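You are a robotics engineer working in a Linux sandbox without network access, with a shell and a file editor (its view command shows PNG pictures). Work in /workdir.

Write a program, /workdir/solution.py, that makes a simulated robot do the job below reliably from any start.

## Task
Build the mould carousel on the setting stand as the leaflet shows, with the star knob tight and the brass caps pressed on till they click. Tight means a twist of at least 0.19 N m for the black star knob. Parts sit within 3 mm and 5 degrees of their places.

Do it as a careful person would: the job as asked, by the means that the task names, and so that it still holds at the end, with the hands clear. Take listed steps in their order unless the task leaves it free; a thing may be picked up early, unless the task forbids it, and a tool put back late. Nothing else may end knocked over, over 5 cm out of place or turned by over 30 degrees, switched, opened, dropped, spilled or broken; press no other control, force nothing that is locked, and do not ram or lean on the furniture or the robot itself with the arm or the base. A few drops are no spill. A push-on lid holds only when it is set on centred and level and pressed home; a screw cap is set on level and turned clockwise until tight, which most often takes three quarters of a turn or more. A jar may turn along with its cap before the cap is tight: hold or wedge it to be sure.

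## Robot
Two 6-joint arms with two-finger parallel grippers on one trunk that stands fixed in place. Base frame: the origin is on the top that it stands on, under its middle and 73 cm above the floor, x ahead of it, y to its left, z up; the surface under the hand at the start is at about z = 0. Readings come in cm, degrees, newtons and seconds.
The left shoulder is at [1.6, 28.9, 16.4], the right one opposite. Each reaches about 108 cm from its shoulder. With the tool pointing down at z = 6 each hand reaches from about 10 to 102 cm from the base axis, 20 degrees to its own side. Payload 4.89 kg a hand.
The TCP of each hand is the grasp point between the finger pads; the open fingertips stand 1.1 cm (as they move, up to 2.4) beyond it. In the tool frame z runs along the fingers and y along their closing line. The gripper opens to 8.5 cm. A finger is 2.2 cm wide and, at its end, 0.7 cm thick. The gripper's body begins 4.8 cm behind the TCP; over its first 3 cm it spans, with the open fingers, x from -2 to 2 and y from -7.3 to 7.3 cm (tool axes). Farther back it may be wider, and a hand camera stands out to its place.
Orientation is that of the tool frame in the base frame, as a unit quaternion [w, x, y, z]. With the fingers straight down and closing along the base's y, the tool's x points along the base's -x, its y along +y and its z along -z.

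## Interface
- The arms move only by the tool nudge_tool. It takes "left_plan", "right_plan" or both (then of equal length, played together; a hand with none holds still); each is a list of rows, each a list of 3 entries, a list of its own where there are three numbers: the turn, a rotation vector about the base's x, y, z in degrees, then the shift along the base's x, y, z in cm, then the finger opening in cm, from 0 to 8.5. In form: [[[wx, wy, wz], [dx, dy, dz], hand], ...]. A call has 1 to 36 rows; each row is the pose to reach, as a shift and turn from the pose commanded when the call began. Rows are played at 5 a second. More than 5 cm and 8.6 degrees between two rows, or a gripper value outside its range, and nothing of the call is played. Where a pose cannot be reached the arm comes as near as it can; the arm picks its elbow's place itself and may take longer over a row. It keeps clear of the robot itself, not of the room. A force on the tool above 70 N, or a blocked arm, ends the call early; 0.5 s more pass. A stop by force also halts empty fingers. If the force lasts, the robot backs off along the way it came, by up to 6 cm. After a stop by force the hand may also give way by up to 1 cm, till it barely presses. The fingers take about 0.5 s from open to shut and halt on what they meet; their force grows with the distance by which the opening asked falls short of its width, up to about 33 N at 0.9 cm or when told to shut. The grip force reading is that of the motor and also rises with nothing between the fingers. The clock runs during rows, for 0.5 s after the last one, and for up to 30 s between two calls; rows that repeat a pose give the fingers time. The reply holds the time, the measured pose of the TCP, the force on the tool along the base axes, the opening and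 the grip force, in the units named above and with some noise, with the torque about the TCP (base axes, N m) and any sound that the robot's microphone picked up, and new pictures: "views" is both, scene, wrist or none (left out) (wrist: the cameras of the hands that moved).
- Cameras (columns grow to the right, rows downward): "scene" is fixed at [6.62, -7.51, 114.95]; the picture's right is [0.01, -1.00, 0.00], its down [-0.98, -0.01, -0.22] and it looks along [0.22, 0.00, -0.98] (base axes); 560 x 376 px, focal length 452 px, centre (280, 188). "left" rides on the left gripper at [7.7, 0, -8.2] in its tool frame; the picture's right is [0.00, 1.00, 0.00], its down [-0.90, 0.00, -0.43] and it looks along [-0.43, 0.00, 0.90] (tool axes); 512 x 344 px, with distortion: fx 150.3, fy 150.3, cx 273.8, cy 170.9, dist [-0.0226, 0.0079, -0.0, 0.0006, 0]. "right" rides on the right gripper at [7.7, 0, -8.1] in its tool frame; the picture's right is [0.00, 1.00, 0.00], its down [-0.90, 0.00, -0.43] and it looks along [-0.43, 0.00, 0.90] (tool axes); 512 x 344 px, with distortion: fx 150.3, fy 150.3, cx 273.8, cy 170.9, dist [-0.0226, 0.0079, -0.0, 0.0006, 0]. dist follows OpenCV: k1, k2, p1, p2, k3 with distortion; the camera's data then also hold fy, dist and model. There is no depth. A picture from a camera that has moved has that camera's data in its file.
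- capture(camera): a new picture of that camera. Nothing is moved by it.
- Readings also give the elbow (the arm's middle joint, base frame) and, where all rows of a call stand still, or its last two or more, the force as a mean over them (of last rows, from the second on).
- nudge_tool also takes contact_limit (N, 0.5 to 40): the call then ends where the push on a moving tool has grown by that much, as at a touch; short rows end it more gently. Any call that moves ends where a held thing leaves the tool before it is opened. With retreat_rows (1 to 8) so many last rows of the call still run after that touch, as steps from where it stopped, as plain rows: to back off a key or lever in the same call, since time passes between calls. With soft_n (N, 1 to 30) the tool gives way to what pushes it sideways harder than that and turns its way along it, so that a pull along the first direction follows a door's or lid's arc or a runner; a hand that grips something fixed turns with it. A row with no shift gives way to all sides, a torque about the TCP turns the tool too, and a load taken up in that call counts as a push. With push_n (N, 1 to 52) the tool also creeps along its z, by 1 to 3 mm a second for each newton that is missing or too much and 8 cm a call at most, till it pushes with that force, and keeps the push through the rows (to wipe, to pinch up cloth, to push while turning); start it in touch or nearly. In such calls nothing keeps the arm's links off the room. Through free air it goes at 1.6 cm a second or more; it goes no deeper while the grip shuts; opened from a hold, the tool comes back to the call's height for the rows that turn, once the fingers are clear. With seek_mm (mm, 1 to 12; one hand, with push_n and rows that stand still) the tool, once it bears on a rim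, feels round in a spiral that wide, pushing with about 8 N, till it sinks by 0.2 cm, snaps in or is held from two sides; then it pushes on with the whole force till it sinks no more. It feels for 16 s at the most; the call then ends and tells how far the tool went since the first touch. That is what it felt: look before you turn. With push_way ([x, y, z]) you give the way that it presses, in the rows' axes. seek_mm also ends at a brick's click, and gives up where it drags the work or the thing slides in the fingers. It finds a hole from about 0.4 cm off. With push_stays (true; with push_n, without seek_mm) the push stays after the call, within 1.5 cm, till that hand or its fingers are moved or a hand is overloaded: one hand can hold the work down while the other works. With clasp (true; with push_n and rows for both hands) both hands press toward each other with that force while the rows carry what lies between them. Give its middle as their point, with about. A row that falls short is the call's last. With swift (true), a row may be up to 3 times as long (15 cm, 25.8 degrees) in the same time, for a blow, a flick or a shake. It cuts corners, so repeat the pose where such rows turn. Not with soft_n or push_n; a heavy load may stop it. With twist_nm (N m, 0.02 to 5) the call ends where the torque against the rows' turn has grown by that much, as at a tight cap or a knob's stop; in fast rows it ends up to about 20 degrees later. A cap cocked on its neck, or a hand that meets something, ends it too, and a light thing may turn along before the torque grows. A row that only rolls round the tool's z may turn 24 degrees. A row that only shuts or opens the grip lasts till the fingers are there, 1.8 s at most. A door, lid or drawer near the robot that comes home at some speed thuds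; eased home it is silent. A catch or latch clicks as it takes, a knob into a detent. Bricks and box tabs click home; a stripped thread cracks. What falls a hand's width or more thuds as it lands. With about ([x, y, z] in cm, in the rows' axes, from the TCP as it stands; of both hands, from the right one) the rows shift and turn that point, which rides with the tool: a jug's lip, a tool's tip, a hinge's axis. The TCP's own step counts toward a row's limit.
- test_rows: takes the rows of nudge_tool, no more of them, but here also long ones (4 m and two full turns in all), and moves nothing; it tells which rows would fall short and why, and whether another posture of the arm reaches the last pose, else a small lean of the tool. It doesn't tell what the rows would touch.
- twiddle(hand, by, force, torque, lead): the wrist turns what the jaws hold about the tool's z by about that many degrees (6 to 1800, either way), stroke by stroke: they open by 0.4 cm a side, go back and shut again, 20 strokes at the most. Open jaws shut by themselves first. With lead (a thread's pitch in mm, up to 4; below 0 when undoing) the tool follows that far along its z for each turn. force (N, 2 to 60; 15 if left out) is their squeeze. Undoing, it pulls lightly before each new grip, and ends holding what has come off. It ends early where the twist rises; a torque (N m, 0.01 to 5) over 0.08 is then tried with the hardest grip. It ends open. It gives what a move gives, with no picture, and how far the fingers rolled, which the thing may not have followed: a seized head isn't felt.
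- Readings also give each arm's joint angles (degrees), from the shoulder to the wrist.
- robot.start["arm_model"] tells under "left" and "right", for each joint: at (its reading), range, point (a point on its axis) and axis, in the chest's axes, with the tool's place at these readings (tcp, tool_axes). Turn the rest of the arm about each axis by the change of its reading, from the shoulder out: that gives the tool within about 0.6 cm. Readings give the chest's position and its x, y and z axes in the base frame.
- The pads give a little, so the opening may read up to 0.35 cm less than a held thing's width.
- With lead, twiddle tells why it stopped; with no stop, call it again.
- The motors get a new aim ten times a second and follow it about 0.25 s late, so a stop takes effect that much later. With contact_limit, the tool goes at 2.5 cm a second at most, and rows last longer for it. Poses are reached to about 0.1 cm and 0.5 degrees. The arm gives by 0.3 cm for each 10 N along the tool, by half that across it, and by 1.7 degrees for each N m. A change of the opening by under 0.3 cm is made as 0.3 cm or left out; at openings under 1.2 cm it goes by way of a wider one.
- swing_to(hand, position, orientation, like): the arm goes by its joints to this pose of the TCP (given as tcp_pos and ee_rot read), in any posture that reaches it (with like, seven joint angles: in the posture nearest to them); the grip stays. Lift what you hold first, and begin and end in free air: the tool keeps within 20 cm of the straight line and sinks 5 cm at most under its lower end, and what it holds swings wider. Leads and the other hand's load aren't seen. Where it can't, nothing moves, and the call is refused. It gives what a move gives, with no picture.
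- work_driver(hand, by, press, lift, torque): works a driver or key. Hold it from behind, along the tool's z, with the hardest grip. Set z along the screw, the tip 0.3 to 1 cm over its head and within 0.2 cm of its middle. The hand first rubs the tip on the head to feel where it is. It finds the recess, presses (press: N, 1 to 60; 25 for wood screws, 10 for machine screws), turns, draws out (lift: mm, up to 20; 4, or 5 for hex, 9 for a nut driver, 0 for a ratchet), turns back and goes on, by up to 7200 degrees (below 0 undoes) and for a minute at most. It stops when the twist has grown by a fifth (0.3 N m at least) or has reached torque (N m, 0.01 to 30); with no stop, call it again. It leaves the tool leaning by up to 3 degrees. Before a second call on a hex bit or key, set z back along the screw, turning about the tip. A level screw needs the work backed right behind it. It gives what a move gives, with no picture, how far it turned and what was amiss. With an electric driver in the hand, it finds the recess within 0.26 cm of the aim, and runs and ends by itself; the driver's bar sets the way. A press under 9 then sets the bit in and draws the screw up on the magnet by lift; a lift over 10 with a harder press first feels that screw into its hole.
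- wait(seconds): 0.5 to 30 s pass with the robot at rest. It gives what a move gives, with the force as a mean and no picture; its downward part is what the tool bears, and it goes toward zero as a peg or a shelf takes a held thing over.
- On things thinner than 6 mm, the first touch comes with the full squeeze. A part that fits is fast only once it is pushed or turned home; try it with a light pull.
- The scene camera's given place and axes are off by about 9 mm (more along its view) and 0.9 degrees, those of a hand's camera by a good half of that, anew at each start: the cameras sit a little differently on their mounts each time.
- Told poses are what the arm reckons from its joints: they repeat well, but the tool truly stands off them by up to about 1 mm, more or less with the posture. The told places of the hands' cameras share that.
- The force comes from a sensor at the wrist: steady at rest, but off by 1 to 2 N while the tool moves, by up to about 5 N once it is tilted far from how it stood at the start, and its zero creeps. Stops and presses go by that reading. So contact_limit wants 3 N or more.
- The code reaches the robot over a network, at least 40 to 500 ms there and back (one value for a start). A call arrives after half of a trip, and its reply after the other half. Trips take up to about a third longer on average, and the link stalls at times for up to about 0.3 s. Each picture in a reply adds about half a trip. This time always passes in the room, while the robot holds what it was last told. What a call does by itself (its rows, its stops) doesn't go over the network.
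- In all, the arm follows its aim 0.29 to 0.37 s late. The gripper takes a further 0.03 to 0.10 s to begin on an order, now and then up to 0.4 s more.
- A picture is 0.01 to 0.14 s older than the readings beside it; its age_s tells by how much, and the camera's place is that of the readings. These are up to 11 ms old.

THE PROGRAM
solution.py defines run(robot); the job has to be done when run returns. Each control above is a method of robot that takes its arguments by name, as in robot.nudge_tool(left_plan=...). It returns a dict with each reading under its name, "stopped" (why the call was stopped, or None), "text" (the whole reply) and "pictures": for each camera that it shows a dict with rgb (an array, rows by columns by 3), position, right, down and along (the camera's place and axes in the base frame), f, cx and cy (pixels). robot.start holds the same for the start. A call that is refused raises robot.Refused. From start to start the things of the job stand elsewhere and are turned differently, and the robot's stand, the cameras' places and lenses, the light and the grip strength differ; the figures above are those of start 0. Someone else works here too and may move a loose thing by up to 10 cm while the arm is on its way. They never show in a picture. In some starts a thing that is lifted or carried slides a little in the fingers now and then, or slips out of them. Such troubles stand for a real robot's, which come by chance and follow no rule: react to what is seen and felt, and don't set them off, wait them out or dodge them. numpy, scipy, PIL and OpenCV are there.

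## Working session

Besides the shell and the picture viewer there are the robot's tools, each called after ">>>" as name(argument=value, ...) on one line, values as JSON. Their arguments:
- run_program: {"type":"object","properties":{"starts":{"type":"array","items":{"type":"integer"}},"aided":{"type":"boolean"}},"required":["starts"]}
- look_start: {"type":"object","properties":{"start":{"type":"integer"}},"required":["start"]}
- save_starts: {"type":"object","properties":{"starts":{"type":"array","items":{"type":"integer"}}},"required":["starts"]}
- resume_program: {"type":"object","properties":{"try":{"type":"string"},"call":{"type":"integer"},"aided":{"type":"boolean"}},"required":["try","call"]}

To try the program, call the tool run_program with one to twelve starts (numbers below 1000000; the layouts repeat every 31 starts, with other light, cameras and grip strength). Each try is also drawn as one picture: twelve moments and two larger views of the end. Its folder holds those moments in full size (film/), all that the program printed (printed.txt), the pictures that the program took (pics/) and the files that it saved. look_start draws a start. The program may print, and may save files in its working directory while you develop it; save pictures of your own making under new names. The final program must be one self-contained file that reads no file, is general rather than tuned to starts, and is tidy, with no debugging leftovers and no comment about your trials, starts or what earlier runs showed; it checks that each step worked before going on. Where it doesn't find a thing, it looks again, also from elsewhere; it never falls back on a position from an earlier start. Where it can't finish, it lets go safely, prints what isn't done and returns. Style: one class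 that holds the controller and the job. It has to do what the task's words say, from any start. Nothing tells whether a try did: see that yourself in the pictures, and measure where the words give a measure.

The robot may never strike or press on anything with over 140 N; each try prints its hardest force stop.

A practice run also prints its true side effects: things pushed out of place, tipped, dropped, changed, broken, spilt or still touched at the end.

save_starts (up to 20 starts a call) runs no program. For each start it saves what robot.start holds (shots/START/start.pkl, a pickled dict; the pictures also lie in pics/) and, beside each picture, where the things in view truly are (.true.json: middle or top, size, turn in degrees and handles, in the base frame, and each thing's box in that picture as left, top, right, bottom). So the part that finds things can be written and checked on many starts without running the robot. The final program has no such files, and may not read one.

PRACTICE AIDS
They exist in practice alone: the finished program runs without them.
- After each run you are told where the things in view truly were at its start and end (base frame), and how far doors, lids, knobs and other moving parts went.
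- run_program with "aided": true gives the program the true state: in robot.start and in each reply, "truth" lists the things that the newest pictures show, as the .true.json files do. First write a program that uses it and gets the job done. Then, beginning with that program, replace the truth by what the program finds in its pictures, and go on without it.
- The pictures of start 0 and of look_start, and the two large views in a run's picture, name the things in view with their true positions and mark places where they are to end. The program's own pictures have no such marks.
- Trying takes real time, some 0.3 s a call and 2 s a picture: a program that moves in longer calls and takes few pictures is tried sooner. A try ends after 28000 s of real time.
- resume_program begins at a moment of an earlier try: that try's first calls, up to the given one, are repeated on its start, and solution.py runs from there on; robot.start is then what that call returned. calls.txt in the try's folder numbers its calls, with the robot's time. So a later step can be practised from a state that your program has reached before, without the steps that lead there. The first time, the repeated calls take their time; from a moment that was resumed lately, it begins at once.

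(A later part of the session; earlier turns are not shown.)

```bash
cd /workdir && cat src/f_see.py
```

```text
    # ------------------------------------------------------------------ outlines

    @classmethod
    @cache
    def outline(cls, kind):
        """Points, tangents (anticlockwise from above) and roles of a thing's edges, in its own frame."""
        def loop(radius, z, role, count, centre=np.zeros(3), dip=0.0):
            angles = np.arange(count) * 360 / count + np.array([[0], [0.01]])
            radii = radius - dip * (1 - np.cos(np.radians(6 * angles))) / 2
            here, onward = centre + z * UP + radii[..., None] * cls.heading(angles)
            return here, onward - here, np.full(count, role)

        def polygon(corners, role, count):
            shares = np.linspace(0.04, 0.96, count)[:, None]
            sides = list(zip(corners, np.roll(corners, -1, 0)))
            return (np.vstack([a + shares * (b - a) for a, b in sides]),
                    np.repeat([b - a for a, b in sides], count, 0), np.full(4 * count, role))

        part = PARTS.get(kind)
        if kind == "leaflet":
            slope = np.radians(LEAFLET_SLOPE)
            rise = LEAFLET_LENGTH * np.array([np.cos(slope), 0, np.sin(slope)])
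            half = np.array([0, LEAFLET_WIDTH / 2, 0])
            loops = [polygon(np.array([half, -half, rise - half, rise + half]), MARK, 30)]
        elif kind == "stand":
            corners = part.foot * cls.heading(np.arange(45, 360, 90.0))
            loops = [polygon(corners + part.height * UP, TOP_EDGE, 14), polygon(corners, BOTTOM_EDGE, 7),
                     loop(DISC_RADIUS, DISC_TOP, MARK, 48)]
        elif kind == "plate":
            loops = [loop(part.top, part.height, TOP_EDGE, 72), loop(part.foot, 0, BOTTOM_EDGE, 24),
                     loop(0.95, HUB_HEIGHT, MARK, 16)]
            loops += [loop(0.33, part.height, MARK, 16, INDEX_CIRCLE * cls.heading(a)) for a in FIFTHS + 36]
        elif kind == "knob":
            loops = [loop(part.top, KNOB_RIM, TOP_EDGE, 72, dip=KNOB_DIP),
                     loop(part.foot, KNOB_UNDERSIDE, BOTTOM_EDGE, 72, dip=KNOB_DIP),
                     loop(KNOB_HUB, 0, UNDER_MARK, 24), loop(STUD_RADIUS, 0, UNDER_MARK, 12)]
        else:
            loops = [loop(part.top, CAP_RIM if kind == "cap" else part.height, TOP_EDGE, 48),
                     loop(part.foot - 0.06, 0.08, BOTTOM_EDGE, 32), loop(part.bore or PIN_RADIUS, 0, UNDER_MARK, 12)]
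            if part.bore:
                loops.append(loop(part.bore, part.height, MARK, 24 if part.bore > 0.5 else 12))
        points, tangents, roles = (np.concatenate(column) for column in zip(*loops))
        return points, tangents / np.linalg.norm(tangents, axis=1, keepdims=True), roles

    def flanks(self, foot, radius, flare, heights, eye):
        """Points and tangents of the two lines that bound an upright cone or rod, as seen from eye."""
        x, y, z = eye - foot
        cosine = (radius - flare * z) / max(np.hypot(x, y), 1e-6)
        sides = [-1, 1] if abs(cosine) < 1 else []
        angles = np.arctan2(y, x) + np.repeat(sides, len(heights)) * np.arccos(np.clip(cosine, -1, 1))
        outward = self.heading(np.degrees(angles))
        tangents = UP - flare * outward
        return foot + radius * outward + np.tile(heights, len(sides))[:, None] * tangents, tangents

    def visible_edges(self, kind, eye):
        """Points, tangents, roles and silhouette flags of the edges that face an eye, in the thing's own frame."""
        if kind == "carousel":
            pieces = [self.visible_edges("plate", eye)]
            for thing in self.fitted:
                if thing.pin is not None:
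                    offset = (PIN_CIRCLE * self.heading(FIFTHS[thing.pin])
                              + (PARTS[thing.kind].seat - PARTS["plate"].seat) * UP)
                    points, *rest = self.visible_edges(thing.kind, eye - offset)
                    pieces.append((points + offset, *rest))
            return [np.concatenate(column) for column in zip(*pieces)]
        part = PARTS.get(kind)
        flare = (part.foot - part.top) / part.height if kind == "cup" else 0.0
        points, tangents, roles = self.outline(kind)
        side = ((np.cross(tangents, UP) + flare * UP) * (eye - points)).sum(1) > 0
        face = (eye[2] > points[:, 2]) == np.isin(roles, (TOP_EDGE, MARK))
        rim = np.isin(roles, (TOP_EDGE, BOTTOM_EDGE))
        shown = face | (side & rim) | (kind == "leaflet")
        pieces = [(points[shown], tangents[shown], roles[shown], (rim & (face != side))[shown])]
        rods = []
        if kind == "plate":
            rods = [(foot, PIN_RADIUS, np.arange(0.8, 5, 0.6)) for foot in PIN_CIRCLE * self.heading(FIFTHS)]
        elif kind in ("sleeve", "cup", "cap"):
            rods = [(np.zeros(3), part.foot, np.arange(0.25, part.height - 0.2, 0.3))]
        for foot, radius, heights in rods:
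            points, tangents = self.flanks(foot, radius, flare, heights, eye)
            pieces.append((points, tangents, np.full(len(points), FLANK), np.full(len(points), kind != "plate")))
        return [np.concatenate(column) for column in zip(*pieces)]

    def trace(self, picture, kind, place, axes):
        """The edges that a picture can show of a thing at this pose: own points, pixels, outward normals."""
        own, tangents, roles, silhouette = self.visible_edges(kind, (self.camera_pose(picture)[0] - place) @ axes)
        points = place + own @ axes.T
        pixels = self.project(picture, points)
        along = self.project(picture, points + 0.01 * tangents @ axes.T) - pixels
        normals = along[:, ::-1] * [-1, 1] / (np.linalg.norm(along, axis=1, keepdims=True) + 1e-9)
        normals *= np.sign((normals * (pixels - self.project(picture, points.mean(0)))).sum(1, keepdims=True))
        shown = self.sample(picture.clear, pixels) > 0.5
        return SimpleNamespace(own=own[shown], pixels=pixels[shown], normals=normals[shown],
                               silhouette=silhouette[shown], roles=roles[shown], share=shown.mean())

    def edge_strength(self, picture, pixels, normals, reach=0.7):
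        """How sharply the colour changes across these edge points, from 0 to 1."""
        inner, outer = (self.sample(picture.tone, pixels + side * reach * normals) for side in (-1, 1))
        step = np.linalg.norm(inner - outer, axis=-1)
        return step / (step + 2.0)

    def fit(self, pictures, kind, place, axes, moves):
        """The pose near the given one whose outline lies best on the pictures' edges.

        Each row of moves is a shift and a turn: the largest change that is tried in that way.
        """
        moves = np.array(moves, float)
        ticks = {1: 21, 2: 11, 3: 9, 4: 7}[len(moves)]
        grid = np.stack(np.meshgrid(*[np.linspace(-1, 1, ticks)] * len(moves)), -1).reshape(-1, len(moves))
        for _ in range(9):
            changes = grid @ moves
            places, frames = place + changes[:, :3], self.turn(changes[:, 3:]) @ axes
            score, widest = -1e-6 * np.abs(grid).sum(1), 0.0
            for picture in pictures:
                edges = self.trace(picture, kind, place, axes)
                if len(edges.own) < 8:
                    continue
                pixels = self.project(picture, places[:, None] + edges.own @ frames.transpose(0, 2, 1))
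                across = np.abs(((pixels - edges.pixels) * edges.normals).sum(-1))
                stride = np.median(across.max(0)) / (ticks - 1)
                score += self.edge_strength(picture, pixels, edges.normals, np.clip(stride, 0.7, 6)).sum(1)
                widest = max(widest, stride)
            place, axes = places[score.argmax()], frames[score.argmax()]
            if widest < 0.04:
                break
            moves *= 2.8 / (ticks - 1)
        return place, axes

    def fit_resting(self, pictures, kind, place, yaw, span, swing=0.0, tilt=0):
        """Place and yaw of a thing at this tilt, searched within span and swing."""
        axes = self.frame(yaw, tilt)
        lever = PARTS[kind].height / 2 * axes[:, 2] if tilt else np.zeros(3)
        moves = [[span, 0, 0, 0, 0, 0], [0, span, 0, 0, 0, 0]]
        if swing:
            moves.append([*np.cross(lever, np.radians(swing) * UP), 0, 0, swing])
        place, axes = self.fit(pictures, kind, place, axes, moves)
        return place, self.yaw_of(axes)

    @staticmethod
    def coloured(picture, kind):
        low_green, high_green, low_blue, high_blue = PARTS[kind].colour
        return ((picture.green > low_green) & (picture.green < high_green)
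                & (picture.blue > low_blue) & (picture.blue < high_blue))

    def face(self, thing):
        """Points on a thing's top face, or within its body when it has fallen."""
        part = PARTS[thing.kind]
        own = (part.height * (0.7 if thing.tilt else 1) * UP
               + (part.top + part.bore) / 2 * self.heading(np.arange(0, 360, 20.0)))
        return thing.place + own @ self.frame(thing.yaw, thing.tilt).T

    def looks_like(self, picture, thing, expected=False):
        """Whether the picture shows this thing; an expected one may be hemmed in."""
        kind, part, place, axes = thing.kind, PARTS[thing.kind], thing.place, self.frame(thing.yaw, thing.tilt)
        edges = self.trace(picture, kind, place, axes)
        if edges.share < (0.6 if expected else 0.8):
            return False
        pixels, normals = edges.pixels[edges.silhouette], edges.normals[edges.silhouette]
        colour = self.coloured(picture, kind)
        band = max(2.8, 0.3 * picture.focal[0] / np.linalg.norm(place - self.camera_pose(picture)[0]))
        face, around = self.project(picture, self.face(thing)), pixels + band * normals
        if not (self.sample(colour, face).mean() > (0.5 if expected else 0.7)
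                and self.sample(colour, pixels - 1.5 * normals).mean() > (0.35 if expected else 0.5)
                and self.sample(picture.table, around).mean() > (0.25 if expected else 0.55)
                and self.sample(colour, around).mean() < (0.6 if expected else 0.3)
                and np.median(self.edge_strength(picture, pixels, normals)) > 0.17):
            return False
        bright = picture.tone.mean(2)
        shade = np.log(np.median(self.sample(bright, pixels - 1.5 * normals))
                       / np.median(self.sample(bright, pixels + 2 * band * normals)))
        if thing.tilt:
            return kind != "knob" or shade < -0.08
        middle = self.project(picture, place + part.height * UP + 0.1 * self.heading(FIFTHS))
        hole = np.log(np.median(self.sample(bright, face)) / self.sample(bright, middle).mean())
        if kind == "knob":
            lobed = self.match(picture, kind, place, axes, TOP_EDGE) - self.match(
                picture, kind, place, self.frame(thing.yaw + 30), TOP_EDGE)
            return shade < -0.08 and hole < 0.08 and lobed > 0.075
        if part.bore:
            dark = hole > 0.04 or kind == "collar" or self.sample(colour, middle).mean() < 0.6
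            return dark and self.match(picture, kind, place, axes, MARK) > 0.2
        return {"plate": shade > 0.05, "stand": shade < 0.05}.get(kind, True)

    def likeness(self, pictures, thing):
        """How well a thing's whole outline, and the table just outside it, agree with the pictures."""
        total = 0.0
        for picture in pictures:
            edges = self.trace(picture, thing.kind, thing.place, self.frame(thing.yaw, thing.tilt))
            if edges.silhouette.any():
                pixels, normals = edges.pixels[edges.silhouette], edges.normals[edges.silhouette]
                outside, inside = (self.sample(picture.table, pixels + side * normals).mean() for side in (2, -2))
                total += self.edge_strength(picture, edges.pixels, edges.normals).mean() + 0.3 * (outside - inside)
        return total

    def match(self, picture, kind, place, axes, role):
        """The mean strength of the picture's edges under these edges of a thing."""
        edges = self.trace(picture, kind, place, axes)
        strength = self.edge_strength(picture, edges.pixels, edges.normals)[edges.roles == role]
        return strength.mean() if len(strength) else 0.0

    def spot(self, picture, kinds, lost=()):
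        """The things of these kinds that the picture shows on the table; lost kinds may have fallen over."""
        lens, cell = self.camera_pose(picture)[0], 0.25
        reach = min(1.2 * lens[2] + 10, 50)
        xs = np.arange(max(lens[0] - reach, -8), min(lens[0] + reach, self.back_wall + 3), cell)
        ys = np.arange(max(lens[1] - reach, self.side_wall - 3), lens[1] + reach, cell)
        found = []

        def worth_a_look(kind, spot):
            return (np.linalg.norm(spot[:2] - lens[:2]) < reach - 4 and not self.hidden(picture, spot, kind)
                    and all(one.kind != kind or np.linalg.norm(self.middle(one) - spot) > 2 for one in found))

        for kind in kinds:
            for thing in self.loose:
                if thing.kind == kind and thing.votes > 1 and worth_a_look(kind, self.middle(thing)):
                    seen = self.settle([picture], kind, self.middle(thing), thing.tilt, [thing.yaw])
                    if self.looks_like(picture, seen, np.linalg.norm(seen.place - thing.place) < 0.6):
                        found.append(seen)
            part = PARTS[kind]
            ground = np.stack(np.broadcast_arrays(xs[:, None], ys, 0.65 * part.height), -1)
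            colour = self.sample(self.coloured(picture, kind) & picture.clear, self.project(picture, ground))
            radius = part.top + 0.7 if kind == "stand" else (part.foot + part.top) / 2
            half = int((radius + 1.2) / cell)
            away = cell * np.hypot(*np.mgrid[-half:half + 1, -half:half + 1])
            body = (away < 0.9 * radius) & (away > max(part.bore if part.height < 2 else 0, radius - 2.5))
            around = (away > radius + 0.4) & (away < radius + 1.2)
            response = cv2.filter2D(colour, -1, body / body.sum() - around / around.sum(),
                                    borderType=cv2.BORDER_CONSTANT)
            peaks = (response == ndimage.maximum_filter(response, 15)) & (response > 0.4)
            for spot in ground[peaks] * [1, 1, 0]:
                if worth_a_look(kind, spot):
                    fits = [self.settle([picture], kind, spot, tilt)
                            for tilt in [0, *(FALLEN.get(kind, ()) if kind in lost else ())]]
                    fits = [seen for seen in fits if self.looks_like(picture, seen)]
                    found += sorted(fits, key=lambda seen: -self.likeness([picture], seen))[:1]
        for seen in found:
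            seen.picture, seen.distance = picture, np.linalg.norm(seen.place - lens)
        return found

    def settle(self, pictures, kind, spot, tilt=0, yaws=range(0, 360, 40)):
        """The thing of this kind and tilt that fits the pictures best, with its middle about over spot."""
        lying, fits = 0 < tilt < 180, []
        for yaw in yaws if lying else [0.0]:
            place = (spot + self.posture(kind, tilt)[0] * UP
                     - PARTS[kind].height / 2 * self.frame(yaw, tilt)[:, 2] * [1, 1, 0])
            span = 0.5 + 0.15 * PARTS[kind].height + 0.6 * (kind == "stand")
            swing = 22 if lying else {"knob": 30, "stand": 45}.get(kind, 0)
            if kind == "plate":
                place = self.fit_resting(pictures, kind, place, yaw, 1.5)[0]
                yaw = self.yaw_of(self.fit(pictures, kind, place, np.eye(3), [[0, 0, 0, 0, 0, 36]])[1])
                span, swing = 0.2, 3
            place, yaw = self.fit_resting(pictures, kind, place, yaw, span, swing, tilt)
            fits.append(SimpleNamespace(kind=kind, place=place, yaw=yaw, tilt=tilt))
        return max(fits, key=lambda seen: self.likeness(pictures, seen)) if lying else fits[0]

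    def hidden(self, picture, place, kind):
        """Whether the leaflet or the carousel is between the camera and this place."""
        lens = self.camera_pose(picture)[0]
        sight = np.linspace(place + PARTS[kind].height * UP, lens, 60)
        if self.leaflet is not None and (self.room_distance(sight) < 0).any():
            return True
        if self.stand is None:
            return False
        return any(((np.hypot(sight[:, 0] - x, sight[:, 1] - y) < radius) & (sight[:, 2] < top)).any()
                   for x, y, radius, top in self.posts(self.loose) if radius > 1 and top > 1)
```

```bash
cd /workdir && cat src/g_world.py src/h_pick.py
```

```text
    # ------------------------------------------------------------------ what stands where

    @staticmethod
    def group(sightings, within):
        """Sorts sightings into lists that each show one thing, the nearest sighting first."""
        groups = []
        for sighting in sorted(sightings, key=lambda one: one.distance):
            for group in groups:
                if group[0].kind == sighting.kind and np.linalg.norm(group[0].place - sighting.place) < within:
                    group.append(sighting)
                    break
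            else:
                groups.append([sighting])
        return groups

    def calibrate(self, hand, sightings):
        """Finds how a camera sits on its mount, from the same parts seen in many of its pictures."""
        sightings = [one for one in sightings if one.picture.camera == hand]
        for within in (2.6, 1.2, 0.6):
            for one in sightings:
                one.pixel = self.project(one.picture, one.place + PARTS[one.kind].height * UP)
            groups = [group for group in self.group(sightings, within)
                      if len(group) > 1 and PARTS[group[0].kind].bore]
            heights = [PARTS[group[0].kind].height for group in groups]

            def misfit(values):
                tops = np.column_stack([values[6:].reshape(-1, 2), heights])
                return np.concatenate([0.3 * values[:6]] + [
                    self.project(one.picture, top, values[:6]) - one.pixel
                    for group, top in zip(groups, tops) for one in group])

            first = np.concatenate([self.mount[hand]] + [group[0].place[:2] for group in groups])
            self.mount[hand] = least_squares(misfit, first, loss="cauchy", f_scale=within / 3, max_nfev=20).x[:6]
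            for one in sightings:
                place = self.back_project(one.picture, one.pixel, PARTS[one.kind].height)[0] * [1, 1, 0]
                one.place = self.fit_resting([one.picture], one.kind, place, one.yaw, 0.25)[0]

    def find_leaflet(self, pictures):
        """Place and yaw of the leaflet that leans behind the stand, or None."""
        slope = np.radians(LEAFLET_SLOPE)
        rise = np.array([np.cos(slope), 0, np.sin(slope)])
        half = LEAFLET_WIDTH / 2
        rim = np.array([[0, y, 0] for y in np.linspace(-half + 1, half - 1, 12)]
                       + [length * rise + [0, y, 0] for y in (-half, half) for length in np.arange(2, 24, 4)])
        inward = np.array([rise] * 12 + [[0, 1, 0]] * 6 + [[0, -1, 0]] * 6)
        x, y, yaw = (v.ravel() for v in np.meshgrid(
            np.arange(6, 30, 1.0), np.arange(-16, 17, 1.0), np.arange(-15, 16, 3.0)))
        places, frames = self.stand.place + np.column_stack([x, y, 0 * x]), self.turn(yaw[:, None] * UP)
        score = 0.0
        for picture in pictures:
            paper = ~picture.table & picture.clear & (picture.tone.mean(2) > np.median(picture.tone))
            inner, outer = (self.project(picture, places[:, None] + (rim + side * inward) @ frames.transpose(0, 2, 1))
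                            for side in (1.0, -1.0))
            score += (self.sample(paper, inner) * self.sample(picture.table, outer)).sum(1)
        if score.max() < 20:
            return None
        place, yaw = self.fit_resting(pictures, "leaflet", places[score.argmax()], yaw[score.argmax()], 1.0, 3.0)
        return SimpleNamespace(place=place, yaw=yaw)

    def carve(self, picture):
        """Strikes out the space through which the picture shows the bare table."""
        points = self.unseen_origin + np.argwhere(self.unseen)
        bare = ndimage.binary_closing(picture.table, np.ones((2, 2))) & picture.clear
        gap = self.sample(ndimage.distance_transform_edt(bare), self.project(picture, points))
        spread = picture.focal[0] / np.linalg.norm(points - self.camera_pose(picture)[0], axis=1)
        self.unseen[self.unseen] = gap < 1 + 0.45 * spread

    def map_clutter(self):
        """Whatever may stand on the table and is neither a part nor the stand, the leaflet or the robot."""
        points = self.unseen_origin + np.argwhere(np.logical_and.accumulate(self.unseen, axis=2))
        known = [(*SHOULDER[:2] * MIRROR[hand][:2], 15) for hand in HANDS] + [(0, 0, 11)]
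        known += [(*self.middle(thing)[:2], self.extent(thing)[0] + 1.8) for thing in self.loose + [self.stand]]
        keep = self.room_distance(points * [1, 1, 0]) > 2.5
        for x, y, radius in known:
            keep &= np.hypot(points[:, 0] - x, points[:, 1] - y) > radius
        self.clutter = cKDTree(np.vstack([points[keep], -99 * UP]))

    def posts(self, ignore=()):
        """Upright cylinders (x, y, radius, top) that cover the stand and the parts."""
        x, y, _ = self.stand.place
        posts = [(x, y, *self.extent(self.stand)), (x, y, DISC_RADIUS, DISC_TOP),
                 (x, y, SPINDLE_RADIUS, SPINDLE_TOP), (x, y, STUD_RADIUS, STUD_TOP),
                 (*(self.stand.place + INDEX_CIRCLE * self.heading(self.stand.index))[:2], 0.25, INDEX_TOP)]
        for thing in self.loose + self.fitted:
            if any(thing is other for other in ignore):
                continue
            x, y, _ = self.middle(thing) if thing.tilt else thing.place
            radius, top = self.extent(thing)
            if thing.kind == "cup" and not thing.tilt:
                posts.append((x, y, (radius + PARTS["cup"].top) / 2, top))
                top -= PARTS["cup"].height / 2
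            posts.append((x, y, radius, top))
            if thing.kind == "plate":
                posts.append((x, y, HUB_RADIUS, thing.place[2] + HUB_HEIGHT))
                posts += [(*pin[:2], PIN_RADIUS, thing.place[2] + PIN_HEIGHT)
                          for pin in thing.place + PIN_CIRCLE * self.heading(thing.yaw + FIFTHS)]
        return posts

    def notice(self, picture, lost):
        """Brings the list of loose parts up to date with a picture; gives the parts that it shows."""
        shown = []
        kinds = [kind for kind in COUNTS if sum(thing.kind == kind for thing in self.fitted) < COUNTS[kind]]
        for seen in self.spot(picture, kinds, lost):
            near = [thing for thing in self.loose if thing.kind == seen.kind
                    and np.linalg.norm(self.middle(thing) - self.middle(seen)) < PARTS[thing.kind].foot]
            thing = near[0] if near else SimpleNamespace(kind=seen.kind, votes=0, tilt=None)
            if not near:
                self.loose.append(thing)
            if thing.tilt != seen.tilt:
                thing.tilt, thing.distance, thing.doubtful = seen.tilt, np.inf, True
            if (seen.distance < max(thing.distance, 22)
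                    or np.linalg.norm(thing.place - seen.place) > 0.025 * seen.distance):
                thing.place, thing.yaw, thing.distance = seen.place, seen.yaw, seen.distance
            thing.votes = max(thing.votes, 0) + (2 if seen.distance < 27 else 1)
            shown.append(thing)
        self.loose = [thing for thing in self.loose
                      if any(thing is other for other in shown) or not self.gone(picture, thing)]
        return shown

    def gone(self, picture, thing):
        """Whether the picture shows bare table where this part was."""
        return self.sample(picture.table & picture.clear, self.project(picture, self.face(thing))).mean() > 0.6

    def find_index_pin(self, pictures):
        """The direction from the spindle to the red pin, which stands square to the stand's foot."""
        angles = self.stand.yaw + np.arange(0, 360, 45.0)
        points = (self.stand.place + INDEX_CIRCLE * self.heading(angles)[:, None]
                  + np.linspace(DISC_TOP + 0.4, INDEX_TOP - 0.2, 5)[:, None] * UP)
        redness = sum(self.sample(-(picture.green + picture.blue / 2) * picture.clear,
                                  self.project(picture, points)).mean(1) for picture in pictures)
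        return angles[redness.argmax()]

    def gather(self, sightings):
        """Takes the stand and the loose parts from the sightings of many pictures."""
        things = [SimpleNamespace(kind=group[0].kind, place=np.median([one.place for one in group[:5]], 0),
                                  yaw=group[0].yaw, tilt=0, distance=group[0].distance, votes=len(group),
                                  doubtful=len(group) < 3)
                  for group in self.group(sightings, 1.5)]
        things.sort(key=lambda thing: -thing.votes)
        self.loose = []
        for thing in things:
            if thing.kind == "stand":
                self.stand = self.stand or SimpleNamespace(**vars(thing), index=0.0)
            elif self.missing(thing.kind) > 0:
                if all(np.linalg.norm(thing.place - other.place) > 2.2 for other in self.loose):
                    self.loose.append(thing)

    def missing(self, kind):
        return COUNTS[kind] - sum(thing.kind == kind and thing.votes > 0 for thing in self.loose + self.fitted)

    def survey(self):
        """Looks over the whole table from above, then at the stand from close by with each hand."""
        pictures = [self.prepare(hand, self.robot.start["pictures"][hand]) for hand in HANDS]
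        self.find_walls(pictures)
        for hand, x, from_wall, yaw in SURVEY_VIEWS:
            y = self.side_wall + from_wall if from_wall else SHOULDER[1] + 14
            pictures.append(self.go_and_look(hand, [x, y], yaw, UNSURVEYED_HEIGHT + 5))
        pictures = [picture for picture in pictures if picture]
        sightings = [one for picture in pictures[2:] for one in self.spot(picture, PARTS)]
        for hand in HANDS:
            self.calibrate(hand, sightings)
        self.gather(sightings)
        if self.stand is None:
            raise Setback("the setting stand was not found")
        self.find_walls(pictures)
        self.leaflet = self.find_leaflet(pictures[2:])
        self.unseen_origin = np.array([-5, self.side_wall + 1, 0.6])
        self.unseen = np.ones((int(self.back_wall + 5), int(90 - self.side_wall), int(UNSURVEYED_HEIGHT)), bool)
        for picture in pictures:
            self.carve(picture)
        self.map_clutter()
        close = {}
        for hand in HANDS:
            close[hand] = self.circle(hand, self.stand.place, STUD_TOP + 6)
            sightings += [one for picture in close[hand] for one in self.spot(picture, COUNTS)]
            self.calibrate(hand, sightings)
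        self.gather(sightings)
        for hand in HANDS:
            self.spindle[hand], self.stand.yaw = self.fit_resting(
                close[hand], "stand", self.stand.place, self.stand.yaw, 0.6, 3.0)
        self.stand.place = np.mean(list(self.spindle.values()), 0)
        self.stand.index = self.find_index_pin(close["left"] + close["right"])

    def circle(self, hand, spot, height):
        """Pictures of a spot from three sides, so that the camera's errors cancel."""
        pictures = [self.go_and_look(hand, spot, yaw, height) for yaw in (-120, 0, 120)]
        return [picture for picture in pictures if picture]

    def look_round(self, picture, lost=()):
        """Brings the map of the table up to date with a picture; gives the parts that it shows."""
        shown = self.notice(picture, lost)
        self.carve(picture)
        self.map_clutter()
        return shown

    def looker(self, spot):
        """The hand that is best placed to look at a spot."""
        return min(HANDS, key=lambda hand: 12 * self.parked(hand)
                   + abs(np.linalg.norm(spot[:2] - (SHOULDER * MIRROR[hand])[:2]) - 55))

    def examine(self, thing):
        """Finds from three sides whether a part is there, and whether it stands, lies or is upside down."""
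        kind, spot = thing.kind, self.middle(thing)
        pictures = self.circle(self.looker(spot), spot, PARTS[kind].hold + self.rise(kind) + 5)
        fits = [self.settle(pictures, kind, spot, tilt) for tilt in [0, *FALLEN.get(kind, ())]]
        best = max(fits, key=lambda seen: self.likeness(pictures, seen))
        agreeing = sum(self.looks_like(picture, best, True) for picture in pictures)
        vars(thing).update(vars(best), distance=20.0, doubtful=False, votes=4 * (agreeing > 1))
        self.note("examined", kind, thing.place, thing.yaw, thing.tilt, agreeing, np.array([self.likeness(pictures, seen) for seen in fits]))

    def settle_doubts(self):
        """Examines the doubtful parts, as long as some of their kind are not accounted for."""
        for thing in sorted(self.loose, key=lambda one: -one.votes):
            if thing.doubtful and COUNTS[thing.kind] > sum(
                    one.kind == thing.kind and one.votes > 0 and not one.doubtful for one in self.loose + self.fitted):
                self.examine(thing)

    def search(self, kind, near):
        """Looks for a part of this kind round a place, then ever farther from it, until one more is known."""
        missing = self.missing(kind)
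        xs, ys = np.arange(8, self.back_wall, 24), np.arange(self.side_wall + 12, self.stand.place[1] + 55, 24)
        spots = np.stack(np.meshgrid(xs, ys), -1).reshape(-1, 2)
        spots = spots[np.argsort(np.linalg.norm(spots - near[:2], axis=1))]
        for index, spot in enumerate([near[:2]] * 3 + list(spots)):
            picture = self.go_and_look(self.looker(spot), spot, 120.0 * index + self.random.uniform(0, 60), 21)
            if picture:
                self.look_round(picture, [kind])
            missing = max(missing, self.missing(kind))
            if self.missing(kind) < missing:
                return

    # ------------------------------------------------------------------ taking and carrying

    def load_spheres(self, hand):
        """Spheres in the tool frame that cover what the hand holds, or None."""
        if self.held is None or self.held.hand != hand:
            return None
        part = PARTS[self.held.thing.kind]
        size = min(max(part.height / 2, 0.7), 1.2)
        rim = (part.foot - 0.7 * size) * self.heading(np.linspace(0, 360, int(4 * part.foot) + 1)[1:])
        centres = np.vstack([rim + z * UP for z in np.arange(0.6 * size, part.height + 0.1, 1.4 * size)])
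        if self.held.thing.kind == "plate":
            centres = np.vstack([centres, 0.45 * rim + 0.4 * UP]
                                + [PIN_CIRCLE * self.heading(FIFTHS) + z * UP for z in (2.5, 4.5, 6.5)])
        return np.column_stack([self.held.offset + centres @ self.held.axes.T, np.full(len(centres), size)])

    def grip_point(self, kind, axes):
        """Where a part's foot lies in the tool frame when it is taken standing, with these tool axes."""
        part, lean = PARTS[kind], axes[..., 2, 0]
        along = -FINGER_HALF_WIDTH * np.clip(1.5 * lean, -0.8, 0.8)
        drop = part.hold + np.abs(lean) * (FINGER_HALF_WIDTH - np.abs(along))
        tip = np.stack([along, 0 * along, self.fingertip(part.width) + 0 * along], -1)
        return tip - drop[..., None] * axes[..., 2, :]

    def turning_grip(self, kind, tilts, pitches):
        """Where a fallen part's foot lies in the tool frame, for fingers that clear the table at both tilts."""
        angles = np.radians(np.stack(pitches, -1))
        ups = np.stack([np.sin(angles), -np.cos(angles)], -1)
        heights = (ups[..., 1] * self.fingertip(PARTS[kind].width) - FINGER_HALF_WIDTH * np.abs(ups[..., 0])
                   + [np.subtract(*self.posture(kind, tilt)) for tilt in tilts])
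        return np.insert(np.linalg.solve(ups, heights[..., None])[..., 0], 1, 0.0, axis=-1)

    @staticmethod
    def rise(kind):
        """How far over its grip the hand looks at a part."""
        return (PIN_HEIGHT if kind == "plate" else PARTS[kind].height) - PARTS[kind].hold + 3.5

    def rate(self, hand, tcp, axes, opening, lifts, ignore, load=None):
        """The cost of rows of poses that the hand has to rise from by these lifts; inf where it can't."""
        joints = self.joints_for(hand, tcp, axes)
        spare = np.where(np.isfinite(joints).all(1), 1.2, -1.0)
        for lift in lifts:
            free = spare > 0
            raised = self.joints_for(hand, tcp[free] + lift * UP, axes[free])
            spare[free] = np.minimum(spare[free], self.clearance(hand, raised, opening, ignore, load))
        stretch = np.maximum(0.6 - joints[:, 2], 0)
        return np.where(spare > 0, 3 * (1.2 - spare) + 0.3 * np.abs(joints[:, 5]) + 4 * stretch, np.inf)

    def best_grip(self, hand, thing, leaning, liked=None):
        """The best way for this hand to take a part, and the tilt and the tool's pitch at which to put it down.

        A fallen part is taken so that a change of pitch stands it up, or lays it down if it is upside down.
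        """
        kind, tilt = thing.kind, thing.tilt
        period = 180 if 0 < tilt < 180 else {"plate": 36, "knob": 60}.get(kind, 15)
        turns, pitches = (v.ravel() for v in np.meshgrid(
            np.arange(0, 360, period), TURNING_PITCHES if tilt else PITCHES if leaning else [0]))
        axes = self.tool(thing.yaw + turns, pitches)
        yaws, after, goal = thing.yaw + 0 * turns, pitches, 0
        if tilt:
            goal = min(FALLEN[kind]) if tilt == 180 else 0
            backward = pitches > TURNING_PITCHES.mean() if tilt == 180 else turns == 0
            yaws = thing.yaw + turns + np.where(backward, 0, 180)
            after = pitches + np.where(backward, goal - tilt, tilt - goal)
            offsets = self.turning_grip(kind, (tilt, goal), (pitches, after))
        else:
            offsets = self.grip_point(kind, axes)
        turnable = (np.abs(after - TURNING_PITCHES.mean()) <= np.ptp(TURNING_PITCHES) / 2) | (not tilt)
        tcp = thing.place - np.einsum("nij,nj->ni", axes, offsets)
        cost = self.rate(hand, tcp, axes, PARTS[kind].width + 2 * FINGER_GAP,
                         np.linspace(0.2, self.rise(kind), 4), [thing])
        cost += np.abs(pitches + after - 2 * TURNING_PITCHES.mean() * bool(tilt)) / 24 + 6 * ~turnable
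        if liked is not None:
            cost -= 1.5 * (np.abs(axes - liked).max((1, 2)) < 0.1)
        best = cost.argmin()
        return SimpleNamespace(cost=cost[best], tcp=tcp[best], axes=axes[best], yaw=yaws[best], offset=offsets[best],
                               tilt=goal if turnable[best] else tilt, pitch=(after if turnable[best] else pitches)[best])

    def take(self, hand, thing, leaning):
        """Looks at a part from close above, takes it and lifts it."""
        kind, width, lift, liked = thing.kind, PARTS[thing.kind].width, self.rise(thing.kind) * UP, None
        for _ in range(4):
            grip = self.best_grip(hand, thing, leaning, liked)
            if np.isinf(grip.cost):
                raise Setback(f"no room to take the {kind}")
            tcp, axes = self.pose(hand)
            if liked is not None and np.linalg.norm(grip.tcp + lift - tcp) < 1.2 and np.abs(grip.axes - axes).max() < 0.1:
                break
            self.opening[hand] = width + 2 * FINGER_GAP
            self.last_seen = thing.place
            self.travel(hand, grip.tcp + lift, grip.axes)
            if not any(thing is shown for shown in self.look_round(self.take_picture(hand))) or thing.doubtful:
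                thing.votes -= 4
                raise Setback(f"the {kind} is not where it was seen")
            liked = grip.axes
        else:
            raise Setback(f"the {kind} does not keep its place")
        self.go(hand, grip.tcp + lift, grip.axes, 0.08)
        if self.slide(hand, grip.tcp - self.pose(hand)[0], step=1.0, contact_limit=5)["stopped"]:
            self.slide(hand, lift)
            thing.votes -= 2
            raise Setback(f"the fingers met something on the way to the {kind}")
        self.set_fingers(hand, width - 1.3)
        if not self.gripping(hand, kind):
            self.set_fingers(hand, width + 2 * FINGER_GAP)
            self.slide(hand, lift)
            thing.votes -= 2
            raise Setback(f"the fingers did not close on the {kind}")
        picture = self.take_picture(hand)
        tcp, axes = self.pose(hand)
        place = np.append((tcp + axes @ grip.offset)[:2], thing.place[2])
        swing = 4.0 if kind in ("plate", "knob") and not thing.tilt else 0.0
        place, yaw = self.fit_resting([picture], kind, place, grip.yaw, 0.25, swing, thing.tilt)
        seen = axes.T @ (place - tcp)
        self.held = SimpleNamespace(hand=hand, thing=thing, offset=seen * [1, 0, 1], aside=seen[1], tilt=grip.tilt,
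                                    pitch=grip.pitch, axes=axes.T @ self.frame(yaw, thing.tilt))
        self.loose = [other for other in self.loose if other is not thing]
        if self.slide(hand, lift, step=2.0)["stopped"] or not self.gripping(hand, kind):
            raise Setback(f"the {kind} did not come up with the hand")

    def gripping(self, hand, kind):
        return -0.6 < self.readings[hand + "_gripper_width"] - PARTS[kind].width < 0.65

    def foot(self):
        """Where the held part's foot is."""
        tcp, axes = self.pose(self.held.hand)
        return tcp + axes @ self.held.offset

    def let_go(self, lift):
        """Opens the fingers and rises; gives the part, at the place where it was left."""
        hand, thing = self.held.hand, self.held.thing
        thing.place, thing.yaw = self.foot(), self.yaw_of(self.pose(hand)[1] @ self.held.axes)
        self.held = None
        self.set_fingers(hand, PARTS[thing.kind].width + 1.2)
        self.slide(hand, lift * UP, step=2.5)
        return thing

    def free_spots(self, kind, near):
        """Places on the table with room round them for a part and a hand, the nearest first."""
        xs, ys = np.arange(14, self.back_wall - 10, 3.0), np.arange(self.side_wall + 12, 50, 3.0)
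        spots = np.stack(np.broadcast_arrays(xs[:, None], ys, 0.0), -1).reshape(-1, 3)
        room = np.minimum(self.things_distance(spots + 0.3 * UP), self.room_distance(spots) - 4) - PARTS[kind].foot
        free = (room > 1.5) & (np.linalg.norm(spots - self.stand.place, axis=1) > CLEAR_RADIUS + 3)
        spots, room = spots[free], room[free]
        return spots[np.argsort(np.linalg.norm(spots - near, axis=1) - 6 * np.minimum(room, 5))]

    def set_aside(self, taker):
        """Puts the held part on the table, as upright as the grip allows, where this hand can take it well."""
        hand, kind, tilt = self.held.hand, self.held.thing.kind, self.held.tilt
        lift, rest = self.rise(kind), self.posture(kind, tilt)[0]
        axes = self.tool(np.arange(0, 360, 20.0), self.held.pitch)
        for spot in self.free_spots(kind, self.foot() * [1, 1, 0])[:150]:
            tcp = spot + rest * UP - axes @ self.held.offset
            cost = self.rate(hand, tcp, axes, PARTS[kind].width + 1.2, (0.5, lift), ())
            there = SimpleNamespace(kind=kind, place=spot + rest * UP, tilt=tilt,
                                    yaw=self.yaw_of(axes[cost.argmin()] @ self.held.axes))
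            if cost.min() < 4 and self.best_grip(taker, there, False).cost < 2:
                break
        else:
            raise Setback(f"no free spot for the {kind}")
        self.travel(hand, tcp[cost.argmin()] + lift * UP, axes[cost.argmin()])
        self.slide(hand, (rest - 0.3 - self.foot()[2]) * UP, step=1.0, contact_limit=4)
        if not self.gripping(hand, kind):
            raise Setback(f"the {kind} has left the fingers")
        thing = self.let_go(lift)
        thing.place[2], thing.distance, thing.doubtful, thing.tilt = rest, np.inf, bool(thing.tilt), tilt
        self.loose.append(thing)
```

```bash
cd /workdir && cat src/i_fit.py dev1.py dev_tail.py dev2.py ed.py sm.py
```

```text
    # ------------------------------------------------------------------ fitting

    def seat(self, hand, kind, pin):
        """Where a part's foot belongs, as this arm reckons places."""
        place = self.spindle[hand] + PARTS[kind].seat * UP
        return place if pin is None else place + PIN_CIRCLE * self.heading(self.plate().yaw + FIFTHS[pin])

    def plate(self):
        return next(thing for thing in self.fitted if thing.kind == "plate")

    def best_seating(self, hand, kind, pin, offset, own_axes):
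        """Cost, TCP and tool axes of the best way to hold a part as low on its seat as the palm allows."""
        yaws = self.stand.index + 36 + FIFTHS if kind == "plate" else np.arange(0, 360, 7.5)
        axes = self.turn(yaws[:, None] * UP) @ own_axes.T
        tcp = self.seat(hand, kind, pin) - axes @ offset
        if pin is None:
            tcp[:, 2] = np.maximum(tcp[:, 2], STUD_TOP + 0.4 - PALM)
        above = self.entry(kind) + 2.5 - PARTS[kind].seat
        under = [thing for thing in self.fitted if kind == "cap" and thing.kind == "cup" and thing.pin == pin]
        cost = self.rate(hand, tcp, axes, PARTS[kind].width + 1.2, np.linspace(0.4, above, 4), under)
        return cost.min(), tcp[cost.argmin()], axes[cost.argmin()]

    @staticmethod
    def entry(kind):
        """The height of the tip that a part is slid over."""
        return PARTS["plate"].seat + PIN_HEIGHT if COUNTS[kind] > 1 else STUD_TOP

    def fetch(self, kind, pin):
        """Takes a part from straight above, by a hand that can fit it; moves or rights it first if need be."""
        upright = self.tool(0.0)
        fitters = {hand: self.best_seating(hand, kind, pin, self.grip_point(kind, upright), upright.T)[0]
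                   for hand in HANDS}
        if np.isinf(min(fitters.values())):
            raise Setback(f"neither hand has room to fit the {kind}")
        for _ in range(5):
            self.settle_doubts()
            ways = []
            for thing in self.loose:
                for hand in HANDS if thing.kind == kind and thing.votes > 0 and not thing.doubtful else ():
                    extra = 0.5 * self.parked(hand)
                    direct = np.inf if thing.tilt else self.best_grip(hand, thing, False).cost + fitters[hand]
                    ways.append((direct + extra, hand, thing, False))
                    if direct > 7:
                        ways.append((self.best_grip(hand, thing, True).cost + 8 + extra, hand, thing, True))
            if not ways:
                raise Setback(f"no loose {kind} is to be seen")
            cost, hand, thing, leaning = min(ways, key=lambda way: way[0])
            if np.isinf(cost):
                raise Setback(f"no room to take the {kind}")
            self.take(hand, thing, leaning)
            if not leaning:
                return
            self.set_aside(min(fitters, key=fitters.get))
        raise Setback(f"the {kind} could not be taken from above")

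    def mount_part(self, pin):
        """Carries the held part over its seat, slides it on and makes it fast."""
        hand, kind = self.held.hand, self.held.thing.kind
        cost, _, axes = self.best_seating(hand, kind, pin, self.held.offset, self.held.axes)
        if np.isinf(cost):
            raise Setback(f"no room to fit the {kind}")
        seat = self.seat(hand, kind, pin)
        over = seat * [1, 1, 0] + (self.entry(kind) + 2.5) * UP - axes @ self.held.offset
        self.travel(hand, over, axes)
        self.twist_zero, self.sounds = self.slide(hand, (0, 0, 0), rest=2)[hand + "_torque"][2], []
        self.slide_on(pin, axes)
        if kind == "knob":
            self.screw_knob()
        if kind == "cap":
            self.press_cap(seat)
        thing = self.let_go(over[2] - self.pose(hand)[0][2])
        thing.place, thing.pin = seat, pin
        self.fitted.append(thing)
        self.note("seen", kind, self.take_picture(hand).camera)

    def aim(self, pin):
        """Looks how far the held part has slid down in the fingers, and where its seat is: the plate has play."""
        hand, kind = self.held.hand, self.held.thing.kind
        if not self.gripping(hand, kind):
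            raise Setback(f"the {kind} has left the fingers")
        picture, part, axes = self.take_picture(hand), PARTS[kind], self.pose(hand)[1]
        aside = self.held.aside * axes[:, 1]
        place = self.foot() + aside
        found = self.fit([picture], kind, place - 0.5 * UP, axes @ self.held.axes, [[0, 0, 0.8, 0, 0, 0]])[0]
        self.note("slip", kind, (place - found)[2], self.held.offset.copy(), self.held.aside)
        if (place - found)[2] > 0.12:
            self.held.offset += axes.T @ (found - place)
        if pin is None:
            return self.seat(hand, kind, pin)
        rim = found + (part.foot + 0.15) * self.heading(np.arange(0, 360, 20.0))
        picture.clear &= ~self.covered(picture, np.vstack([rim, rim + part.height * UP]))
        place, yaw = self.fit_resting([picture], "carousel", self.seat(hand, "plate", None), self.plate().yaw, 0.25, 4.5)
        self.note("aim", place - self.spindle[hand], (yaw - self.plate().yaw + 180) % 360 - 180)
        return np.append((place + PIN_CIRCLE * self.heading(yaw + FIFTHS[pin]) - aside)[:2], part.seat)

    def slide_on(self, pin, axes):
        """Lowers the held part over its pin or the spindle as far as it goes, feeling for the way if need be."""
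        hand, kind = self.held.hand, self.held.thing.kind
        for width in (4, 7):
            seat = self.aim(pin)
            lowest = max(seat[2], self.entry(kind) + 0.4 - PALM - self.held.offset[2])
            home = {"knob": STUD_TOP + 0.15, "cap": seat[2] + 0.4}.get(kind, lowest + 0.2)
            self.go(hand, seat * [1, 1, 0] + (self.entry(kind) + 0.8) * UP - axes @ self.held.offset, axes, 0.04)
            self.slide(hand, (lowest - 0.2 - self.foot()[2]) * UP, step=0.5, contact_limit=5)
            self.note("down", self.foot() - seat)
            for _ in range(2):
                if self.foot()[2] > home or kind == "knob":
                    self.push(hand, 9, seek_mm=width)
                    self.note("seek", self.foot() - seat)
                if kind == "plate" and home < self.foot()[2] < INDEX_TOP + 0.3:
                    self.feel_for_index(home)
                if not self.gripping(hand, kind):
                    raise Setback(f"the {kind} has left the fingers")
                if self.foot()[2] < home:
                    return
                if self.foot()[2] > self.entry(kind) - 0.3:
                    break
            self.slide(hand, (self.entry(kind) + 2.5 - self.foot()[2]) * UP, step=1.0, contact_limit=20)
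        raise Setback(f"the {kind} does not slide on")

    def feel_for_index(self, home):
        """Turns the plate to and fro on the red pin till one of its holes drops over it."""
        for turn in (4, -8, 13, -18):
            rows = [(share * turn * UP, (0, 0, 0)) for share in np.linspace(0, 1, 2 * abs(turn) + 1)[1:]]
            self.play(self.held.hand, rows, push_n=5, twist_nm=0.15)
            self.note("index", self.foot())
            if self.foot()[2] < INDEX_TOP - 0.7:
                self.push(self.held.hand, 7)
            if self.foot()[2] < home:
                return

    def free_roll(self, hand, way):
        """How far the wrist can roll this way (1 is anticlockwise), in whole sixths of a turn."""
        tcp, axes = self.pose(hand)
        rolled = self.turn(way * np.arange(15, 241, 15.0)[:, None] * UP) @ axes
        joints = self.joints_for(hand, np.tile(tcp, (len(rolled), 1)), rolled)
        free = (self.clearance(hand, joints, PARTS["knob"].width + 1.4) > 0) & (np.abs(joints[:, 5]) < 2.6)
        return 60 * (np.logical_and.accumulate(free).sum() // 4)

    def screw_knob(self):
        """Runs the knob down its thread stroke by stroke, then tightens it in small steps."""
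        hand, width = self.held.hand, PARTS["knob"].width
        start, turned = self.foot()[2], 0
        while True:
            if turned > 360 * 12:
                raise Setback("the knob does not come tight")
            stroke = self.free_roll(hand, -1)
            if stroke:
                rows = [(-angle * UP, (0, 0, 0)) for angle in np.arange(7.5, stroke + 1, 7.5)]
                before = self.pose(hand)[1]
                if self.play(hand, rows, push_n=5, twist_nm=0.11)["stopped"]:
                    if self.tighten_knob():
                        self.note("tight", turned, start, self.foot())
                        return
                    stroke = -self.turn_between(before, self.pose(hand)[1])[2] % 360
                turned += stroke
                self.note("stroke", turned, self.foot(), self.readings[hand + "_torque"][2])
            if not self.gripping(hand, "knob"):
                raise Setback("the knob has left the fingers")
            foot = max(min(start, STUD_TOP) - THREAD_PITCH * turned / 360, PARTS["knob"].seat)
            self.set_fingers(hand, width + 1.4)
            back = self.free_roll(hand, 1)
            axes = self.tool(self.yaw_of(self.pose(hand)[1]) + back)
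            if back:
                self.play(hand, [(angle * UP, (0, 0, 0)) for angle in np.arange(20, back + 1, 20.0)])
            self.held.offset = self.grip_point("knob", axes)
            self.go(hand, self.spindle[hand] + foot * UP - axes @ self.held.offset, axes, 0.05)
            self.set_fingers(hand, width - 1.3)

    def tighten_knob(self):
        """Turns on in small steps while the knob resists; tells whether the twist was reached."""
        hand = self.held.hand
        for _ in range(10):
            twist = self.slide(hand, (0, 0, 0), rest=3)[hand + "_torque"][2] - self.twist_zero
            self.note("twist", twist)
            if twist > KNOB_TWIST:
                return True
            self.slide(hand, (0, 0, 0), -3 * UP)
        return False

    def press_cap(self, seat):
        """Presses the held cap till it clicks."""
        hand = self.held.hand
        for force in (24, 34):
            self.push(hand, force)
            self.note("press", self.foot() - seat, self.sounds)
            if self.sounds:
                return
        raise Setback("the cap does not click")

    def clear_stand(self):
        """Moves away the parts that the plate would overhang."""
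        for _ in range(12):
            self.settle_doubts()
            near = [thing for thing in self.loose if thing.kind != "plate" and thing.votes > 0 and not thing.doubtful
                    and np.linalg.norm(thing.place - self.stand.place) < CLEAR_RADIUS]
            ways = [(self.best_grip(hand, thing, True).cost + 1.5 * self.parked(hand), hand, thing)
                    for thing in near for hand in HANDS]
            if not ways:
                return
            _, hand, thing = min(ways, key=lambda way: way[0])
            self.take(hand, thing, True)
            self.set_aside(min(HANDS, key=lambda one: np.linalg.norm(self.stand.place - SHOULDER * MIRROR[one])
                               - 10 * (one == hand)))

    # ------------------------------------------------------------------ the job

    def recover(self, kind):
        """After a setback: puts down what is still held, or looks for what was lost."""
        if self.held is not None:
            hand, kind = self.held.hand, self.held.thing.kind
            if self.gripping(hand, kind):
                self.set_aside(hand)
                return
            self.last_seen = self.foot()
            self.held = None
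            self.set_fingers(hand, PARTS[kind].width + 1.2)
        elif self.missing(kind) <= 0:
            return
        self.search(kind, self.stand.place if self.last_seen is None else self.last_seen)

    def step(self, kind, pin):
        """Fits one part, trying anew after each setback."""
        setback = None
        for _ in range(7):
            try:
                if setback:
                    self.recover(kind)
                if kind == "plate":
                    self.clear_stand()
                self.fetch(kind, pin)
                self.mount_part(pin)
                return
            except Setback as error:
                self.note("SETBACK", str(error))
                setback = error
        raise setback

    def note(self, *a):
        self.robot.log.append(('note', a, {}))

STEPS = [(k, None) for k in ("collar", "plate", "sleeve", "washer", "knob")] + [(k, p) for k in ("ring", "cup", "cap") for p in range(5)]
def run(robot):
    import pickle, traceback
    robot = _Log(robot); b = CarouselBuilder(robot); first = 0
    def keep(i):
        pickle.dump({k: v for k, v in vars(b).items() if k not in ('robot', 'readings')}, open(f'state{i}.pkl', 'wb'))
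        robot.log.append(('step', (i, STEPS[min(i, 19)], sum(n not in ('note', 'step', 'start') for n, _, _ in robot.log)), {}))
    try:
        if RESUME: vars(b).update(pickle.load(open(f'/workdir/runs/{RESUME[0]}/state{RESUME[1]}.pkl', 'rb'))); first = RESUME[1]
        else: b.survey()
        for i in range(first, LAST):
            keep(i); b.step(*STEPS[i])
        keep(LAST)
    except Exception: print(traceback.format_exc()[-600:])
    finally: robot.save()
RESUME = None
LAST = 20

class _Log:
    def __init__(s, robot):
        s._r = robot; s.start = robot.start; s.Refused = robot.Refused; s.log = [('start', {}, robot.start)]
    def __getattr__(s, n):
        f = getattr(s._r, n)
        def call(**k):
            r = f(**k); s.log.append((n, k, r)); return r
        return call
    def save(s):
        import pickle; pickle.dump(s.log, open('log.pkl', 'wb'))

    def note(self, *a):
        self.robot.log.append(('note', a, {}))

class Tipper(CarouselBuilder):
    def best_grip(self, hand, thing, leaning, liked=None):
        goal = getattr(thing, 'goal', None)
        if goal is None: return super().best_grip(hand, thing, leaning, liked)
        kind, tilt = thing.kind, thing.tilt
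        period = 180 if tilt else {"knob": 60}.get(kind, 15)
        turns, pitches = (v.ravel() for v in np.meshgrid(np.arange(0, 360, period), [-40,-35,-30,-25,55,60,65,70]))
        axes = self.tool(thing.yaw + turns, pitches)
        backward = turns == 0 if tilt else pitches < 15
        yaws = thing.yaw + turns + np.where(backward, 0, 180)
        after = pitches + np.where(backward, goal - tilt, tilt - goal)
        offsets = self.turning_grip(kind, (tilt, goal), (pitches, after))
        tcp = thing.place - np.einsum("nij,nj->ni", axes, offsets)
        cost = self.rate(hand, tcp, axes, PARTS[kind].width + 2 * FINGER_GAP, np.linspace(0.2, self.rise(kind), 4), [thing])
        cost += np.abs(pitches + after - 30) / 24 + np.where(np.abs(after - 15) <= 55, 0, np.inf)
        if liked is not None: cost -= 1.5 * (np.abs(axes - liked).max((1, 2)) < 0.1)
        best = cost.argmin()
        return SimpleNamespace(cost=cost[best], tcp=tcp[best], axes=axes[best], yaw=yaws[best], offset=offsets[best], tilt=goal, pitch=after[best])
    def tip(self, things, goal):
        for t in things: t.goal = goal
        cost, hand, thing = min(((self.best_grip(h, t, True).cost + .5 * self.parked(h), h, t) for t in things for h in HANDS), key=lambda w: w[0])
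        self.note('TIP', thing.kind, goal, cost, hand, thing.place)
        try:
            self.take(hand, thing, True); self.note('held', self.readings[hand + '_gripper_width'], self.held.offset, self.held.pitch)
            self.set_aside(hand); self.note('put', thing.place, thing.yaw)
            self.examine(thing)
        except Setback as e:
            self.note('SETBACK', str(e)); self.recover(thing.kind)
        for t in things: del t.goal
        return thing

def run(robot):
    import pickle, traceback
    robot = _Log(robot); b = Tipper(robot)
    try:
        vars(b).update(pickle.load(open('/workdir/runs/010_start17/state0.pkl', 'rb')))
        for t in b.loose + [b.stand]: t.tilt, t.doubtful = 0, False
        up = lambda k: [t for t in b.loose if t.kind == k and t.tilt == 0]
        for kind, both in (('cup', 0), ('cup', 1), ('cap', 0), ('cap', 1), ('sleeve', 0), ('knob', 0)):
            t = b.tip(up(kind), min(FALLEN[kind]))
            if both and t.tilt: b.tip([t], 180)
        pickle.dump({k: v for k, v in vars(b).items() if k not in ('robot', 'readings')}, open('state0.pkl', 'wb'))
    except Exception: print(traceback.format_exc()[-600:])
    finally: robot.save()
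def sub(f,a,b,n=1):
    f='/workdir/src/'+f+'.py' if '/' not in f and '.' not in f else f
    s=open(f).read(); assert s.count(a)>=1,(f,a); assert n==0 or s.count(a)==n,(f,a,s.count(a)); open(f,'w').write(s.replace(a,b))
def swap(f,name,new):
    """replace method `name` (with decorators) by new text"""
    import re
    f='/workdir/src/'+f+'.py'; s=open(f).read()
    m=re.search(r'(    @\w+\n)*    def '+name+r'\(.*?(?=\n\n    (?:@|def |# ---)|\Z)',s,re.S); assert m,name
    end='\n' if m.end()==len(s) else ''
    s=s[:m.start()]+new.strip('\n')+end+s[m.end():] if new else s[:m.start()].rstrip('\n')+end+s[m.end():]
    open(f,'w').write(s)
# compact summary of runs: sm.py RUN...
import pickle,sys,glob,numpy as np
for run in sorted(sum((glob.glob(f'runs/{a}*') for a in sys.argv[1:]),[])):
    try: L=pickle.load(open(run+'/log.pkl','rb'))
    except Exception as e: print(run,e); continue
    c=0; out=[]; last=None; seeks=0; slips=[]; seen=[]
    for n,k,r in L:
        if n=='step': last=k
        elif n=='note':
            if k[0]=='SETBACK': out.append(f'  #{c} step{last[0] if last else -1}: {k[1][:150]}')
            if k[0]=='seek': seeks+=1
            if k[0]=='slip' and k[2]>.25: slips.append(f'{k[1]}#{c}:{k[2]:.1f}')
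            if k[0]=='seen' and abs(k[2][0])>.25: seen.append(f'{k[1]}#{c}:{k[2][0]:.1f}')
        elif n!='start':
            c+=1
            if r.get('heard') and r['heard']!='snap': out.append(f"  #{c} heard {r['heard']}")
    print(run[5:],'step',last and last[0],'calls',c,'seeks',seeks,'slips',*slips,'| seen off',*seen); print(*out,sep='\n') if out else 0
    p=open(run+'/printed.txt').read().strip()
    if p: print('   PRINT',p[-200:].replace('\n',' / '))
```

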